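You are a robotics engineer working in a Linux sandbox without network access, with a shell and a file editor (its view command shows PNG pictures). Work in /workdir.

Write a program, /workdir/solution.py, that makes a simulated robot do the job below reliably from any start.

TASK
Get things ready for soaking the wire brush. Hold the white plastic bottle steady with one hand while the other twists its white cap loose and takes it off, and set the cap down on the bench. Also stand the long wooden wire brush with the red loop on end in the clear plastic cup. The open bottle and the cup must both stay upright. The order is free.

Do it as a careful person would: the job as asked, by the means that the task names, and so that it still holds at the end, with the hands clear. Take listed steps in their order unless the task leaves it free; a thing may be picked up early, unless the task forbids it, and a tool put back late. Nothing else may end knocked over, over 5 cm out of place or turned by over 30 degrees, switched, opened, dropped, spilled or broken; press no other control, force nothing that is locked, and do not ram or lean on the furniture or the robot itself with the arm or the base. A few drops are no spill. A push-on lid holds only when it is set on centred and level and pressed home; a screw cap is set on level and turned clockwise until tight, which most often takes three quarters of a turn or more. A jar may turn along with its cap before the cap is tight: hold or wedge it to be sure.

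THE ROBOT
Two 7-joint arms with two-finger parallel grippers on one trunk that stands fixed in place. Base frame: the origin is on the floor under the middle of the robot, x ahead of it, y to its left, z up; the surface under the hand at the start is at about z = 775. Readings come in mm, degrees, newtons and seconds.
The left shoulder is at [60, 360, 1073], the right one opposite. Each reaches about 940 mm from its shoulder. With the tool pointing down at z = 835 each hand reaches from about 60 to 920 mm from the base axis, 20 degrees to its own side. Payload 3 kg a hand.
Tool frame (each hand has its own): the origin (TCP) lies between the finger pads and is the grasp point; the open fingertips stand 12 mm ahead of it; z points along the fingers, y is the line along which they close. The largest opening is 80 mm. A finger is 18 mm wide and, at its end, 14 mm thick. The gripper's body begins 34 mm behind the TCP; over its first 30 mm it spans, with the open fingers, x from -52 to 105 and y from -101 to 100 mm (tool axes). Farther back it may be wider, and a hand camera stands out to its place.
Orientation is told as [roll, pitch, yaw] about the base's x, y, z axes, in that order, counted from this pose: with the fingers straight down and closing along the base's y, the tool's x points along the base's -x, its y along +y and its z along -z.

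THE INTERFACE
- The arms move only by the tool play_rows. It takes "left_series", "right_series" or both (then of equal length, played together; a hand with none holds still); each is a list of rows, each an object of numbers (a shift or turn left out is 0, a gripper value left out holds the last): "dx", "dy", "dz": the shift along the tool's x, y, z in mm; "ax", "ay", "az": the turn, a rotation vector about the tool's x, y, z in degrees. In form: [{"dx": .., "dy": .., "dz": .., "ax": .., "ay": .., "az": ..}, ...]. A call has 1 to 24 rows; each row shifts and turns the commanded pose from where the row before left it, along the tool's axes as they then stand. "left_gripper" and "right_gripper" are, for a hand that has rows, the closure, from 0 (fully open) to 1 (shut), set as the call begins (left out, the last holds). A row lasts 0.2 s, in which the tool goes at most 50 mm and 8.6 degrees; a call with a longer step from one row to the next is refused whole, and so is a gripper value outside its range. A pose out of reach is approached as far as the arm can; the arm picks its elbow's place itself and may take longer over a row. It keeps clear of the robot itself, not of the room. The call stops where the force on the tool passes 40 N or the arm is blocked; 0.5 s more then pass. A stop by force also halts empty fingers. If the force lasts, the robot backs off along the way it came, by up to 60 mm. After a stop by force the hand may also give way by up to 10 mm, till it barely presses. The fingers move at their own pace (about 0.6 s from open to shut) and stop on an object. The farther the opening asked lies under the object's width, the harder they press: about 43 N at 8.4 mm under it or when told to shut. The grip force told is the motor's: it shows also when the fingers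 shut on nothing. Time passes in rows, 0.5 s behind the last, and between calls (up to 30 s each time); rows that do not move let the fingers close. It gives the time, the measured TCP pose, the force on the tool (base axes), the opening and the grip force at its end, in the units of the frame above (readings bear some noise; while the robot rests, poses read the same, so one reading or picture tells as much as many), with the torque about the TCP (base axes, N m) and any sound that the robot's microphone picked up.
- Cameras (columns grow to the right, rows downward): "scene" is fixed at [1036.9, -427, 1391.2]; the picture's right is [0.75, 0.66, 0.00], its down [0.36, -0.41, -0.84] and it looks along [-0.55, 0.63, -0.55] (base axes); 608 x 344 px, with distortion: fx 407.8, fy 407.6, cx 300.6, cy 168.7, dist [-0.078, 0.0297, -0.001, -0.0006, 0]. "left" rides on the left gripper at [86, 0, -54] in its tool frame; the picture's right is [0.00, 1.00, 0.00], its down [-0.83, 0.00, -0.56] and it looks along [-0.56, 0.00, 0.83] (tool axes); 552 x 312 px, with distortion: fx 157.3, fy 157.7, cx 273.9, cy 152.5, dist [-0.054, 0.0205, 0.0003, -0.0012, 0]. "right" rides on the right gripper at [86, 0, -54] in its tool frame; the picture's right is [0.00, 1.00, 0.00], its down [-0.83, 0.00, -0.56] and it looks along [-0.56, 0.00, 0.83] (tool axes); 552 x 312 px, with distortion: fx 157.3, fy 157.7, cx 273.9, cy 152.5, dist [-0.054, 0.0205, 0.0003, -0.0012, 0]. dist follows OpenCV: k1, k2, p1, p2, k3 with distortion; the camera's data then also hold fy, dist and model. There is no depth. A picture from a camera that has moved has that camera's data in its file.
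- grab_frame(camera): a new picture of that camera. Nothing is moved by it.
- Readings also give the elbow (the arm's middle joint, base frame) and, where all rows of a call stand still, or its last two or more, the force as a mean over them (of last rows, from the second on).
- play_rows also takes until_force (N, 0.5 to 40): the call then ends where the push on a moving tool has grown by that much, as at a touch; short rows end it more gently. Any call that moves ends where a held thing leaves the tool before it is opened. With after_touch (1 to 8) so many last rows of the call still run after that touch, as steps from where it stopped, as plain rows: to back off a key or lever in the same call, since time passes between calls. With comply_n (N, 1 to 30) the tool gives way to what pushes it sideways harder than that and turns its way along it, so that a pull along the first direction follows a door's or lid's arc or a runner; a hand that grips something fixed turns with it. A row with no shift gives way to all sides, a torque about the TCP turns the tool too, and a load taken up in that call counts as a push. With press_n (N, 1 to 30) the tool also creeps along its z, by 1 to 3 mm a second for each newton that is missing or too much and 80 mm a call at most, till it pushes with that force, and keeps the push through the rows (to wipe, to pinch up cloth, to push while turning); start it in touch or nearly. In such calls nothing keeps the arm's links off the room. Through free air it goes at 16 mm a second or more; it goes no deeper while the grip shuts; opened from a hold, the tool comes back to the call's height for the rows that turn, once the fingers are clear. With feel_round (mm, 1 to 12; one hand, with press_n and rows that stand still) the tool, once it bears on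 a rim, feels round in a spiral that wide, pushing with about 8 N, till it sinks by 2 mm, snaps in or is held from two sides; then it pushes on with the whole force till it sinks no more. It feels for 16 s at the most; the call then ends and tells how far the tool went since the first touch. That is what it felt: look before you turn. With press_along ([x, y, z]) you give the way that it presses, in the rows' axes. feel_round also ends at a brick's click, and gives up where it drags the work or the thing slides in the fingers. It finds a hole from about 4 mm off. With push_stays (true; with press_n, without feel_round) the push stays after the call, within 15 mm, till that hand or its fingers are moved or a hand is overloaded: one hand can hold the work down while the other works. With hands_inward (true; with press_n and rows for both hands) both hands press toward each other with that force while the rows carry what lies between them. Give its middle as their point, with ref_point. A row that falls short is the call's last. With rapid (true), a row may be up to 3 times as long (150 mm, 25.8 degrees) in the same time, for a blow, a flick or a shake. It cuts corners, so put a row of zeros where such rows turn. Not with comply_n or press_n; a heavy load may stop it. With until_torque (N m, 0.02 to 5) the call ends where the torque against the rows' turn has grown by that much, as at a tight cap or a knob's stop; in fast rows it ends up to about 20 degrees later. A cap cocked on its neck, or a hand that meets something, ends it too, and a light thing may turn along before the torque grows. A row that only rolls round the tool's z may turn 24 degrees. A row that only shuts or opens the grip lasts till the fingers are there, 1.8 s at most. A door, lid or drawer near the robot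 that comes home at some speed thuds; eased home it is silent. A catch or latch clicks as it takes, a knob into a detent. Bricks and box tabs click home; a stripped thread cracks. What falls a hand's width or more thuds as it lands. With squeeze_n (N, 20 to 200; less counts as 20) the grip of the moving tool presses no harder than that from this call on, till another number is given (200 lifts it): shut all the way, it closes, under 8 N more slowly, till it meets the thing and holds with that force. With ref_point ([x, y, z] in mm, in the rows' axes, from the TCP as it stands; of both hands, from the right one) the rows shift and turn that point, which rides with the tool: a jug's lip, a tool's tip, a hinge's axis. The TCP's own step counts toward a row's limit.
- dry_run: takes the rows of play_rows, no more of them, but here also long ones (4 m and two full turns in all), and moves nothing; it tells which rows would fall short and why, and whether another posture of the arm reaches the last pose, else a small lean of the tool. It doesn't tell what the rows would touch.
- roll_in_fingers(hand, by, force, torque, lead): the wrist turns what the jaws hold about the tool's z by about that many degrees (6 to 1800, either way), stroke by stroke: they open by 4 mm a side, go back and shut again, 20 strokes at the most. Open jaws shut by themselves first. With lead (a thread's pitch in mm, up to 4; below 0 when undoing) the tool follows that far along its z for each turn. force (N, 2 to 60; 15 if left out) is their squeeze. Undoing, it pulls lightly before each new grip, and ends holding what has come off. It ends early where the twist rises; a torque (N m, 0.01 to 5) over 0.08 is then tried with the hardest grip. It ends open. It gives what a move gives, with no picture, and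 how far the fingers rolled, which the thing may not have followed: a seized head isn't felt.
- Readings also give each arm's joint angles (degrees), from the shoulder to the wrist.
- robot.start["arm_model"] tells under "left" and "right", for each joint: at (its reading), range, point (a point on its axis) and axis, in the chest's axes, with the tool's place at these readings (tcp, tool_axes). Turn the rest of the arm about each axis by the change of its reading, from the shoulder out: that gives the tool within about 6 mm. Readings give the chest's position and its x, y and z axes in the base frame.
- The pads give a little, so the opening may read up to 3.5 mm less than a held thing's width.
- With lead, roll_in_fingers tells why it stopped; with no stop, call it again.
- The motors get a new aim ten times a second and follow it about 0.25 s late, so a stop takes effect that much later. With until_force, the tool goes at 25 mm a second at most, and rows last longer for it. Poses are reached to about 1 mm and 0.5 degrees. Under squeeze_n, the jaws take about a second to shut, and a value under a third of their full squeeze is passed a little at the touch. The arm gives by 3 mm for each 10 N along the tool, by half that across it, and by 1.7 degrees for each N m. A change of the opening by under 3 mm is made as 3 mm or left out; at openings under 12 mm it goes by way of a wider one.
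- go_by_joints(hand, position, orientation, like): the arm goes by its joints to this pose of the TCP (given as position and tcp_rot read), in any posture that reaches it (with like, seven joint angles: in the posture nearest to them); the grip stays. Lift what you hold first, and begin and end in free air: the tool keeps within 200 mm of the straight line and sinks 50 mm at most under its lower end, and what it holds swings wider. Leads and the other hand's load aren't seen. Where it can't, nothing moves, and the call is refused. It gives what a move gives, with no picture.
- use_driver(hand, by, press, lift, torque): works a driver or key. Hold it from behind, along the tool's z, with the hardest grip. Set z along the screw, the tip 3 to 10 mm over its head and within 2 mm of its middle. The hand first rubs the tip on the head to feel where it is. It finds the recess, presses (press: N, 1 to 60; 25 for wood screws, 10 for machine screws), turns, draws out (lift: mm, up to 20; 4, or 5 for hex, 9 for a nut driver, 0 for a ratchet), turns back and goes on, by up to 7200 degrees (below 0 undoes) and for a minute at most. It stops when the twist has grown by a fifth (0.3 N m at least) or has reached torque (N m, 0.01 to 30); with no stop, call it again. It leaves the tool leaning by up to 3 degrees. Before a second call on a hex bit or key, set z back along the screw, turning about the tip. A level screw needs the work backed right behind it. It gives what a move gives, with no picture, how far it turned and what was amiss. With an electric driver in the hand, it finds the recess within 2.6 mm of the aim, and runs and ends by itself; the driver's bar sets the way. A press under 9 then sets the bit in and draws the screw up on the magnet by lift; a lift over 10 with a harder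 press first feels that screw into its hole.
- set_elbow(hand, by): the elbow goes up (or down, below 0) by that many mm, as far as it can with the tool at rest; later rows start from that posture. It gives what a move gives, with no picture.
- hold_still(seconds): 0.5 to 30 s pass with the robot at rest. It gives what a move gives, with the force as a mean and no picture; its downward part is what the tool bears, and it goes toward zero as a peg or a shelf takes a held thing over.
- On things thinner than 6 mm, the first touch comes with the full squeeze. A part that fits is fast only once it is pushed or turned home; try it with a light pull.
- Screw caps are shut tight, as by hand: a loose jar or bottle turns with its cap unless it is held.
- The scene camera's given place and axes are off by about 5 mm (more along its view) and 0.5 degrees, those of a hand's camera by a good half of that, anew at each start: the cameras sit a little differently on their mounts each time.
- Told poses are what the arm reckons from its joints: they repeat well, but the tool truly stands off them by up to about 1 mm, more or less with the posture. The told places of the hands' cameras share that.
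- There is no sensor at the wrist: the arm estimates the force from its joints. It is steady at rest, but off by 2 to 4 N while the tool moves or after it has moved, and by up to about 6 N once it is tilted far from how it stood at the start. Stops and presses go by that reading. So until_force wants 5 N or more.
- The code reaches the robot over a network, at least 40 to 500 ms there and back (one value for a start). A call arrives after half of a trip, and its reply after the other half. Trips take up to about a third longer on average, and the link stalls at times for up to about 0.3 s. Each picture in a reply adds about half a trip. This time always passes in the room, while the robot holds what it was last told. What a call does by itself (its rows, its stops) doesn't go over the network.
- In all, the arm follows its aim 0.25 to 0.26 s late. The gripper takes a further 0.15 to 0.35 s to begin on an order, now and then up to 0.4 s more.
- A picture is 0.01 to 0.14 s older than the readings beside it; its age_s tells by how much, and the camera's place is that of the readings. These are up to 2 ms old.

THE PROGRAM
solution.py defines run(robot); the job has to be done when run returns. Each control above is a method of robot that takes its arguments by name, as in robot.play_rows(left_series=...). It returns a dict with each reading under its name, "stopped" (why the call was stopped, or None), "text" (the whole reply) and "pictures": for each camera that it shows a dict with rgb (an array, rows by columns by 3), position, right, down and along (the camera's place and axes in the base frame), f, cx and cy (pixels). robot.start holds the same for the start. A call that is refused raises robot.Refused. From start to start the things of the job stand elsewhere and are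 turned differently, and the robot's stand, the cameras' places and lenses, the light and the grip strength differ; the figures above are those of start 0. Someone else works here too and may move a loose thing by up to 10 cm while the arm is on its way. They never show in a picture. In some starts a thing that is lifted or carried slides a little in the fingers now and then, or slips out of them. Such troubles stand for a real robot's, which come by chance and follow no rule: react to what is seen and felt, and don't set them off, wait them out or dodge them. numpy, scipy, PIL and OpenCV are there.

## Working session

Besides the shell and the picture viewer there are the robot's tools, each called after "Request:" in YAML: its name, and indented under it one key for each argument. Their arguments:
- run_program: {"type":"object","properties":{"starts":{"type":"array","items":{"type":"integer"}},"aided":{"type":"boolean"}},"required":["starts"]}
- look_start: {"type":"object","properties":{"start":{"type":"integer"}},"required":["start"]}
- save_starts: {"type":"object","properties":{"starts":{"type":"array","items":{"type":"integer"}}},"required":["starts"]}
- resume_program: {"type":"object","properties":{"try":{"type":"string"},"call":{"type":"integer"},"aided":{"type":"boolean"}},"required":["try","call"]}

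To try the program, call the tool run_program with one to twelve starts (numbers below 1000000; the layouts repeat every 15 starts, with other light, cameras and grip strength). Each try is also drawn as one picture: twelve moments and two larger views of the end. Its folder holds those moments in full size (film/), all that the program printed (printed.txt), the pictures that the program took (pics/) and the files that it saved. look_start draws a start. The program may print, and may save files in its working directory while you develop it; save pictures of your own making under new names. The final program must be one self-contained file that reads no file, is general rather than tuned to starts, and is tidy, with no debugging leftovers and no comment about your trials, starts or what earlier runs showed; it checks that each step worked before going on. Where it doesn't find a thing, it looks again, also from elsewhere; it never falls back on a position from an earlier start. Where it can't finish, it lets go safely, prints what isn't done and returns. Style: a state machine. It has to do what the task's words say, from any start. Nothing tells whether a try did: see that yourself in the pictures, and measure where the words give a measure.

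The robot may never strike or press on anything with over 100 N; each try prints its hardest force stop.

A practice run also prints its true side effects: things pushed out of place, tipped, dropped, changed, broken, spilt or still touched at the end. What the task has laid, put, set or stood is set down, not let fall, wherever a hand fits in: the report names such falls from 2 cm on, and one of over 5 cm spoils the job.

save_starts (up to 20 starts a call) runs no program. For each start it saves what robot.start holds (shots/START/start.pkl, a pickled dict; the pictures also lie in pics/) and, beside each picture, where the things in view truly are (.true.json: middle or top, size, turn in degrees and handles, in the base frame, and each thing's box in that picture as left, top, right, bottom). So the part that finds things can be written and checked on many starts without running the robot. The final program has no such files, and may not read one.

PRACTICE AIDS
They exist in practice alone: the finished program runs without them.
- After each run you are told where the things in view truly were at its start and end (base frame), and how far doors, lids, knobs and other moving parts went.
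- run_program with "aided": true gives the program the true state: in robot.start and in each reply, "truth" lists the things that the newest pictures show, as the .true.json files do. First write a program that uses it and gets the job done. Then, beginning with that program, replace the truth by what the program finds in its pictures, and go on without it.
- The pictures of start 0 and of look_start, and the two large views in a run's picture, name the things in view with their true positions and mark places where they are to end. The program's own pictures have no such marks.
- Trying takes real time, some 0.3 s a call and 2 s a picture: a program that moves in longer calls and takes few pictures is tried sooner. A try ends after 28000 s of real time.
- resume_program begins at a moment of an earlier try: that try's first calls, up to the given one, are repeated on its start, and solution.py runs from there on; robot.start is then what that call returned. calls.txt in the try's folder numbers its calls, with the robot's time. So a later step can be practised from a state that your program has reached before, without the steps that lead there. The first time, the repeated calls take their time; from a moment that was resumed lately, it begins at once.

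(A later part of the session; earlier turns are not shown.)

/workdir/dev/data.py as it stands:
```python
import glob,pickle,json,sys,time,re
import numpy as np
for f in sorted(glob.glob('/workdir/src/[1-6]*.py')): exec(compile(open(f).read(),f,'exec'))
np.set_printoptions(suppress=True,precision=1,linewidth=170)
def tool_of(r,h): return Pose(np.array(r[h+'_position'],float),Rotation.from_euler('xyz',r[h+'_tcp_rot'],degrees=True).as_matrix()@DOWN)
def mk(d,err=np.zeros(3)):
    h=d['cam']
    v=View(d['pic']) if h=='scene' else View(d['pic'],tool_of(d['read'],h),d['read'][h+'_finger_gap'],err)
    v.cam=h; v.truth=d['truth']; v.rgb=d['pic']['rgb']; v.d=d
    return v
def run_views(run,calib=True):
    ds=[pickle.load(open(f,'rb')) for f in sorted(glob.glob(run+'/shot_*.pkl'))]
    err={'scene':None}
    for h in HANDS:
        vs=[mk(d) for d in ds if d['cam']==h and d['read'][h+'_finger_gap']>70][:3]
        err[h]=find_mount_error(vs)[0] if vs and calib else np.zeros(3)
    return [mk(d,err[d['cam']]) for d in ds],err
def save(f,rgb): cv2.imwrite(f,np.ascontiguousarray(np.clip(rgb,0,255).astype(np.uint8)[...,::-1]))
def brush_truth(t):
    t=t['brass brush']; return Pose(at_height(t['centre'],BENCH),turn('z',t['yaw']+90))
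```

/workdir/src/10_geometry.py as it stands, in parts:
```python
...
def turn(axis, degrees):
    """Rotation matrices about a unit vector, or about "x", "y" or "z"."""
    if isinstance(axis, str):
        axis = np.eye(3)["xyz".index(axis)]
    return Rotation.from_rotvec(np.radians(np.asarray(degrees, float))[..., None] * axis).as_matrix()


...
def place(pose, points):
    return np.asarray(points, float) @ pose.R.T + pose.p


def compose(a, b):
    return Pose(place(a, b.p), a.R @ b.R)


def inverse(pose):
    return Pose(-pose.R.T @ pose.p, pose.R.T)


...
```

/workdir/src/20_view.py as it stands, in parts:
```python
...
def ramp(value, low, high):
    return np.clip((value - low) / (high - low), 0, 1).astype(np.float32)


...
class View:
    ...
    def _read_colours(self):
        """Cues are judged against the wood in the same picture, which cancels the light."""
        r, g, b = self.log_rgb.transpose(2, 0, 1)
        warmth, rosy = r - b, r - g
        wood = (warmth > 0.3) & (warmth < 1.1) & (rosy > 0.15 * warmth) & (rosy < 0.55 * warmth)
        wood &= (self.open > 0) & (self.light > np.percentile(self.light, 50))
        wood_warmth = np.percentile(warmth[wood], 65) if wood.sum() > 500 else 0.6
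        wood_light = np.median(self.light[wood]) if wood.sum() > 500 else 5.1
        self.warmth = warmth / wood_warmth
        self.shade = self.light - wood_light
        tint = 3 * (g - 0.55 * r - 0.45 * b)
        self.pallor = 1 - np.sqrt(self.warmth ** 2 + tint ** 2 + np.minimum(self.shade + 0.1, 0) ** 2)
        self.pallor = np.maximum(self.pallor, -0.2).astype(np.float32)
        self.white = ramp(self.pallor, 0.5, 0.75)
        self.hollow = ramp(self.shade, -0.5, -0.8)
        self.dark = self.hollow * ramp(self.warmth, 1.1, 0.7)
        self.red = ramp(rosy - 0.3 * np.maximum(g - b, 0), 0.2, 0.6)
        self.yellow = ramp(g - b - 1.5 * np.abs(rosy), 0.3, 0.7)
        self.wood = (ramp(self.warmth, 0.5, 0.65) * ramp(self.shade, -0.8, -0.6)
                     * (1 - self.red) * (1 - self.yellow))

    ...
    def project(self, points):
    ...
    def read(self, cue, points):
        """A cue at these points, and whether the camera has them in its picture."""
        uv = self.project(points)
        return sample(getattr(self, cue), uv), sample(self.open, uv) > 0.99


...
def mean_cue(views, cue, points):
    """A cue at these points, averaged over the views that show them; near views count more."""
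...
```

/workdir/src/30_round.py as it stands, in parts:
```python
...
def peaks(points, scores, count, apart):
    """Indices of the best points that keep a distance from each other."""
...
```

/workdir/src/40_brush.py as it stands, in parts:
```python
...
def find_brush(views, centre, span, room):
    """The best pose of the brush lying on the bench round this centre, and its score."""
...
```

View /workdir/tmp/a.png

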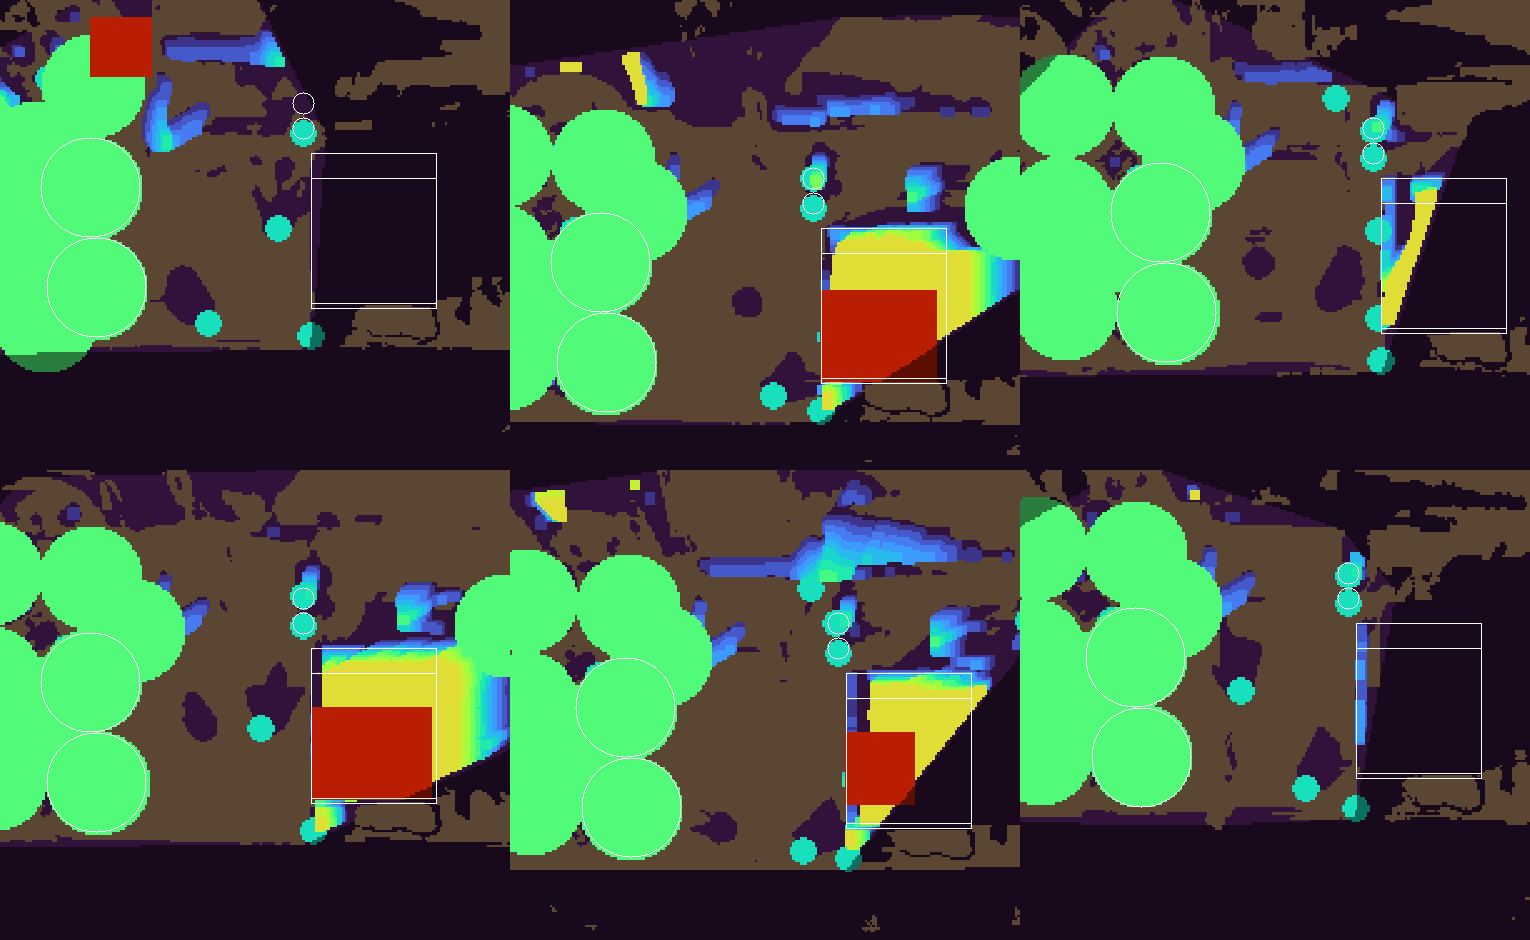

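```bash
cd /workdir && cat > tmp/t.py <<'E'
exec(open('dev/data.py').read())
vs,err=run_views('runs/006_start0')
vs=[v for v in vs if v.cam!='scene' and v.gap>70]
v1,_=run_views('runs/006_start1'); v1=[v for v in v1 if v.cam=='scene' or v.gap>70]
ims=[]
for v,off,crop in ((vs[2],0,(0,0)),(vs[5],0,(40,0)),(vs[1],0,(0,40)),(v1[2],-150,(0,0)),(v1[6],-150,(60,0)),(v1[3],-150,(0,120))):
    im=cv2.resize(v.rgb,None,fx=2,fy=2,interpolation=cv2.INTER_CUBIC).astype(np.float32); im=(255*(im.clip(0,255)/255)**0.7).astype(np.uint8)
    for z,c in((920,(255,0,0)),(841,(0,255,0))):
        P=np.array([[540,-365,z],[540,-115,z],[790,-115,z],[790,-365,z]],float)+[off,0,0]
        P=np.vstack([np.linspace(P[i],P[(i+1)%4],12) for i in range(4)])
        for u in (v.project(P)*2+.5): cv2.circle(im,tuple(int(x) for x in u),1,c,-1)
    ims.append(im[crop[1]*2:crop[1]*2+440,crop[0]*2:crop[0]*2+560])
save('tmp/a.png',np.vstack([np.hstack(ims[:3]),np.hstack(ims[3:])]))
E
python tmp/t.py
```

```text
(no output)
```

View /workdir/tmp/a.png

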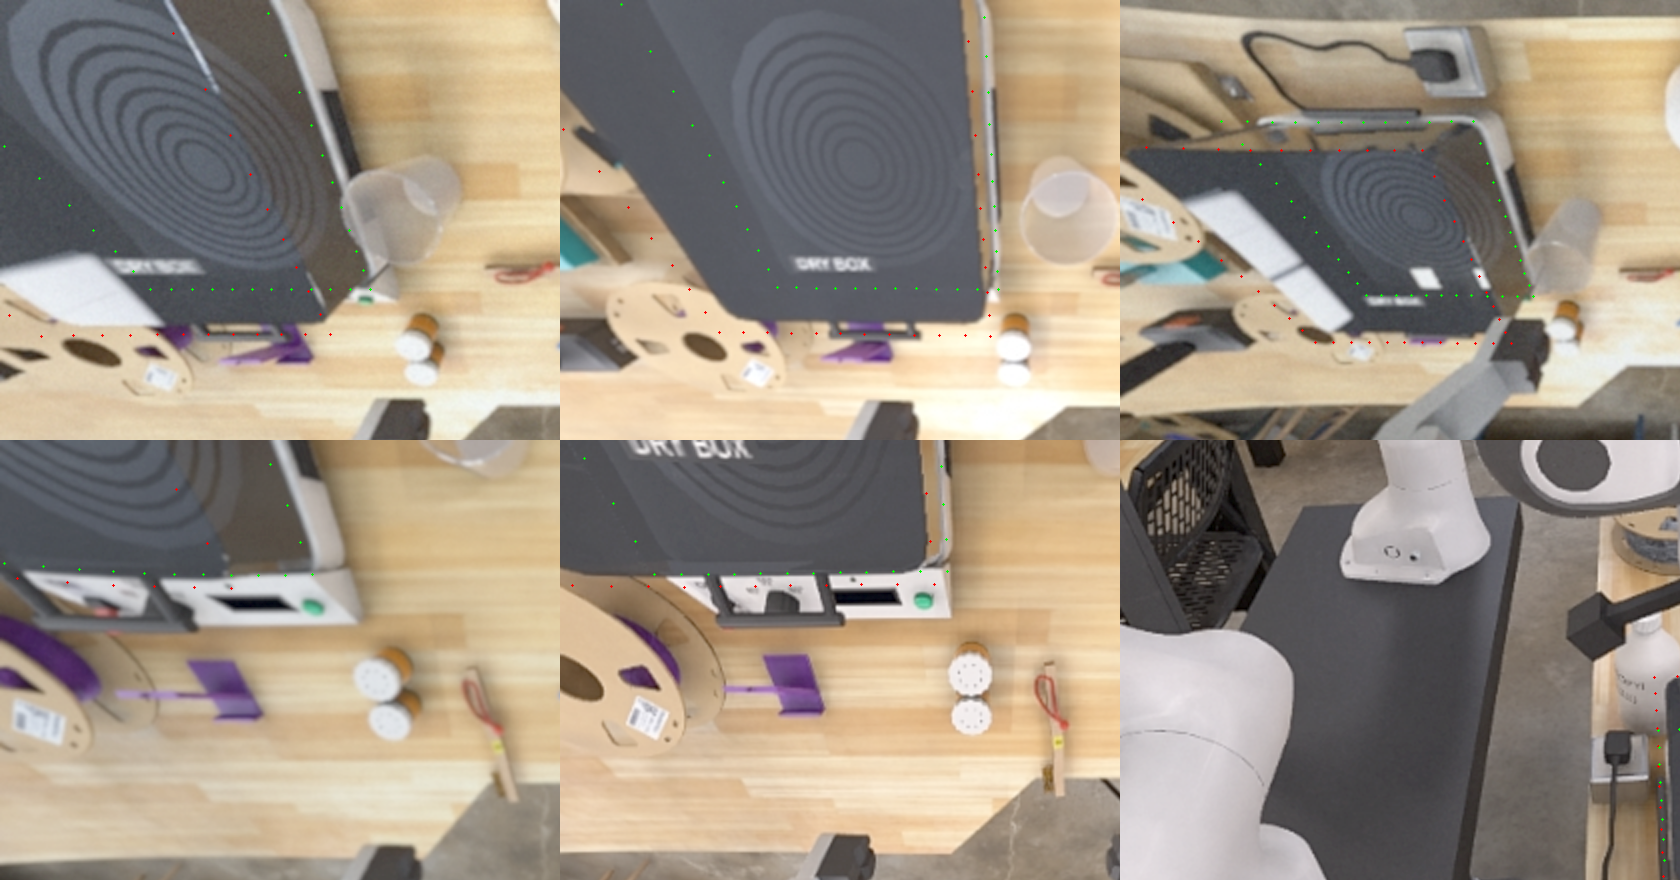

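```bash
cd /workdir && cat > src/50_room.py <<'E'

# ---------------------------------------------------------------- what stands in the way

class Room:
    """A height map of all that stands on the bench beside the things of the job."""

    CELL = 5.0
    CORNER = np.array([150.0, -650.0, BENCH])
    SHAPE = (200, 260, 50)
    SPOOL_TOP, CANISTER_TOP, LID_TOP = 841.0, 827.0, 917.0
    # the dryer round the middle of its lid: x from, x to, half width, top
    DRYER = ((-128, 128, 128, 922), (-135, 180, 130, 843), (120, 170, 55, 897))

    def __init__(self, views):
        index = np.stack(np.meshgrid(*map(np.arange, self.SHAPE[:2]), [0], indexing="ij"), -1)[:, :, 0]
        self.cells = self.CORNER + self.CELL * index
        self.wood = mean_cue(views, "wood", self.cells) > 0.5
        self.bench = self._bench()
        self.height = np.maximum(self._dryer(views), self._spools(views))
        self.loose = np.maximum(ndimage.grey_dilation(self._carve(views), 3), self._canisters(views))
        self.field = self.free = None

    def _level(self, z):
        return self.cells + (z - BENCH) * UP

    def _in_all(self, views, cue, z, wanted=True):
        """Cells of a level where no view speaks against the cue, or against its absence."""
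        values, seen = np.array([view.read(cue, self._level(z)) for view in views]).transpose(1, 0, 2, 3)
        return (((values > 0.5) == wanted) | (seen == 0)).all(0) & (seen.sum(0) > 0)

    def _bench(self):
        filled = np.zeros(self.SHAPE[:2], np.uint8)
        patches = ndimage.binary_opening(self.wood, np.ones((8, 8))).astype(np.uint8)
        if patches.any():
            cv2.fillConvexPoly(filled, cv2.convexHull(cv2.findNonZero(patches)), 1)
        return filled > 0

    def _carve(self, views):
        """Whatever hides the wood from every camera."""
        height = np.full(self.SHAPE[:2], BENCH)
        standing = ndimage.binary_erosion(self.bench, iterations=3)
        for z in np.arange(BENCH + 4, 855, 8):
            standing &= self._in_all(views, "wood", z, wanted=False)
            height[standing] = z + 4
        return ndimage.grey_opening(height, 2)

    def _dryer(self, views):
        lid = (self._in_all(views, "wood", self.LID_TOP, wanted=False) & self.bench).astype(np.float32)
        offsets = np.moveaxis(np.mgrid[-42:43, -42:43], 0, -1) * self.CELL
        fits = []
        for yaw in np.arange(-44, 45, 2):
            reach = np.abs(offsets @ turn("z", yaw)[:2, :2]).max(-1)
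            inside, outside = reach < 122, (reach > 122) & (reach < 145)
            scores = cv2.filter2D(lid, -1, inside / inside.sum() - 0.5 * outside / outside.sum())
            fits.append((scores.max(), yaw, scores.argmax()))
        score, yaw, cell = max(fits)
        self.dbg = (round(float(score),2), yaw, self.cells.reshape(-1, 3)[cell][:2])
        height = np.full(self.SHAPE[:2], BENCH)
        x, y, _ = np.moveaxis((self.cells - self.cells.reshape(-1, 3)[cell]) @ turn("z", yaw), -1, 0)
        for low, high, half, top in self.DRYER if score > 0.5 else ():
            height = np.maximum(height, top * ((x > low) & (x < high) & (np.abs(y) < half)))
        return height

    def _cylinders(self, inner, outer, mark, radius, top):
        """Round things with a disc of radius mark on top, where one cue lies inside another."""
        reach = np.hypot(*np.mgrid[-12:13, -12:13]) * self.CELL
        disc, rim = reach < mark - 4, (reach > mark + 6) & (reach < mark + 18)
        inside, outside = (cv2.filter2D(cue, -1, k / k.sum()) for cue, k in ((inner, disc), (outer, rim)))
        scores = np.where(self.bench & (inside > 0.5) & (outside > 0.55), inside + outside, -np.inf)
        points, height = self.cells.reshape(-1, 3), np.full(self.SHAPE[:2], BENCH)
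        for i in peaks(points, scores.ravel(), 16, 1.75 * radius):
            height[np.linalg.norm(self.cells - points[i], axis=-1) < radius + 3] = top
        return height

    def _spools(self, views):
        hub, card = (mean_cue(views, cue, self._level(self.SPOOL_TOP)) for cue in ("dark", "wood"))
        return self._cylinders(hub, card, 27, 100, self.SPOOL_TOP)

    def _canisters(self, views):
        white = self._in_all(views, "white", self.CANISTER_TOP).astype(np.float32)
        return self._cylinders(white, 1 - white, 22, 23, self.CANISTER_TOP)

    def leave_out(self, points, radii):
        """Finish the map, without the traces of the job's own things at these points."""
        for point, radius in zip(points, radii):
            self.loose[np.linalg.norm((self.cells - point)[..., :2], axis=-1) < radius] = BENCH
        self.height = np.maximum(self.height, self.loose)
        solid = self.height[..., None] > BENCH + self.CELL * (np.arange(self.SHAPE[2]) + 0.1)
        self.field = ndimage.distance_transform_edt(~solid).astype(np.float32) * self.CELL - self.CELL / 2
        self.free = ndimage.distance_transform_edt(self.wood & (self.height == BENCH)) * self.CELL

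    def _look_up(self, table, points):
        index = np.moveaxis((points - self.CORNER) / self.CELL, -1, 0)[:table.ndim]
        return ndimage.map_coordinates(table, index, order=1, mode="nearest")

    def top(self, points):
        return self._look_up(self.height, points)

    def bare_round(self, points):
        """How far the bench is bare round these points."""
        return self._look_up(self.free, points)

    def clearance(self, points):
        return self._look_up(self.field, points)
E
python - <<'E'
s=open('/workdir/src/20_view.py').read()
s=s.replace("        self.hollow = ramp(self.shade, -0.5, -0.8)\n        self.dark = self.hollow * ramp(self.warmth, 1.1, 0.7)\n","        self.dark = ramp(self.shade, -0.5, -0.8)\n")
open('/workdir/src/20_view.py','w').write(s)
E
cat > tmp/room.py <<'E'
def draw_room(r,off):
    im=cv2.applyColorMap(((r.height-775)/160*255).clip(0,255).astype(np.uint8),cv2.COLORMAP_TURBO)[...,::-1].copy()
    im[~r.bench]//=2; im[r.wood&(r.height==775)]=(90,70,50)
    im=cv2.resize(im,None,fx=2.5,fy=2.5,interpolation=0)
    def px(x,y): return (int((y+off[1]+650+2.5)/2),int((x+off[0]-150+2.5)/2))
    cv2.rectangle(im,px(530,-365),px(840,-115),(255,255,255));cv2.rectangle(im,px(540,-365),px(790,-115),(255,255,255))
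    for x,y,rr in((572,314,100),(773,326,100),(890,-100,22),(940,-100,22)): cv2.circle(im,px(x,y),rr//2,(255,255,255))
    return im[::-1,::-1][:470,130:560]
E
cat > tmp/t.py <<'E'
exec(open('dev/data.py').read());exec(open('tmp/room.py').read())
out=[]
for s,off in ((0,(0,0)),(1,(-150,0)),(2,(-50,-100)),(4,(-50,0)),(5,(-100,-50)),(6,(0,-50))):
    vs,err=run_views(f'runs/006_start{s}')
    T=vs[-1].truth
    vs=[v for v in vs if v.cam!='scene' and v.gap>70]
    t=time.time(); r=Room(vs); t1=time.time()-t
    tr=brush_truth(T)
    b,sc=find_brush(vs,[680,0],380,r); e=compose(inverse(tr),b)
    pts=[np.array(T[n]['centre']) for n in('isopropyl bottle','rinse cup')]+list(place(b,BRUSH_SHAPE))
    t=time.time(); r.leave_out(pts,[62,62]+[16]*len(BRUSH_SHAPE))
    print(s,round(t1,1),round(time.time()-t,1),e.p,round(sc,2),r.dbg,r.dbg[2]-off)
    out.append(draw_room(r,off))
save('tmp/a.png',np.vstack([np.hstack(out[:3]),np.hstack(out[3:])]))
E
python tmp/t.py
```

```text
0 0.6 0.5 [1.1 3.5 0. ] 0.27 (0.84, np.int64(0), array([ 660., -225.])) [ 660. -225.]
1 0.5 0.4 [0.1 1.7 0. ] 0.29 (0.83, np.int64(-4), array([ 510., -230.])) [ 660. -230.]
2 0.5 0.5 [-0.3  0.2  0. ] 0.31 (0.85, np.int64(4), array([ 600., -330.])) [ 650. -230.]
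4 0.6 0.6 [1.7 0.  0. ] 0.23 (0.88, np.int64(2), array([ 605., -235.])) [ 655. -235.]
5 0.6 0.5 [1.2 1.  0. ] 0.41 (0.87, np.int64(0), array([ 560., -290.])) [ 660. -240.]
6 0.6 0.4 [1.2 1.  0. ] 0.51 (0.85, np.int64(0), array([ 660., -285.])) [ 660. -235.]
```

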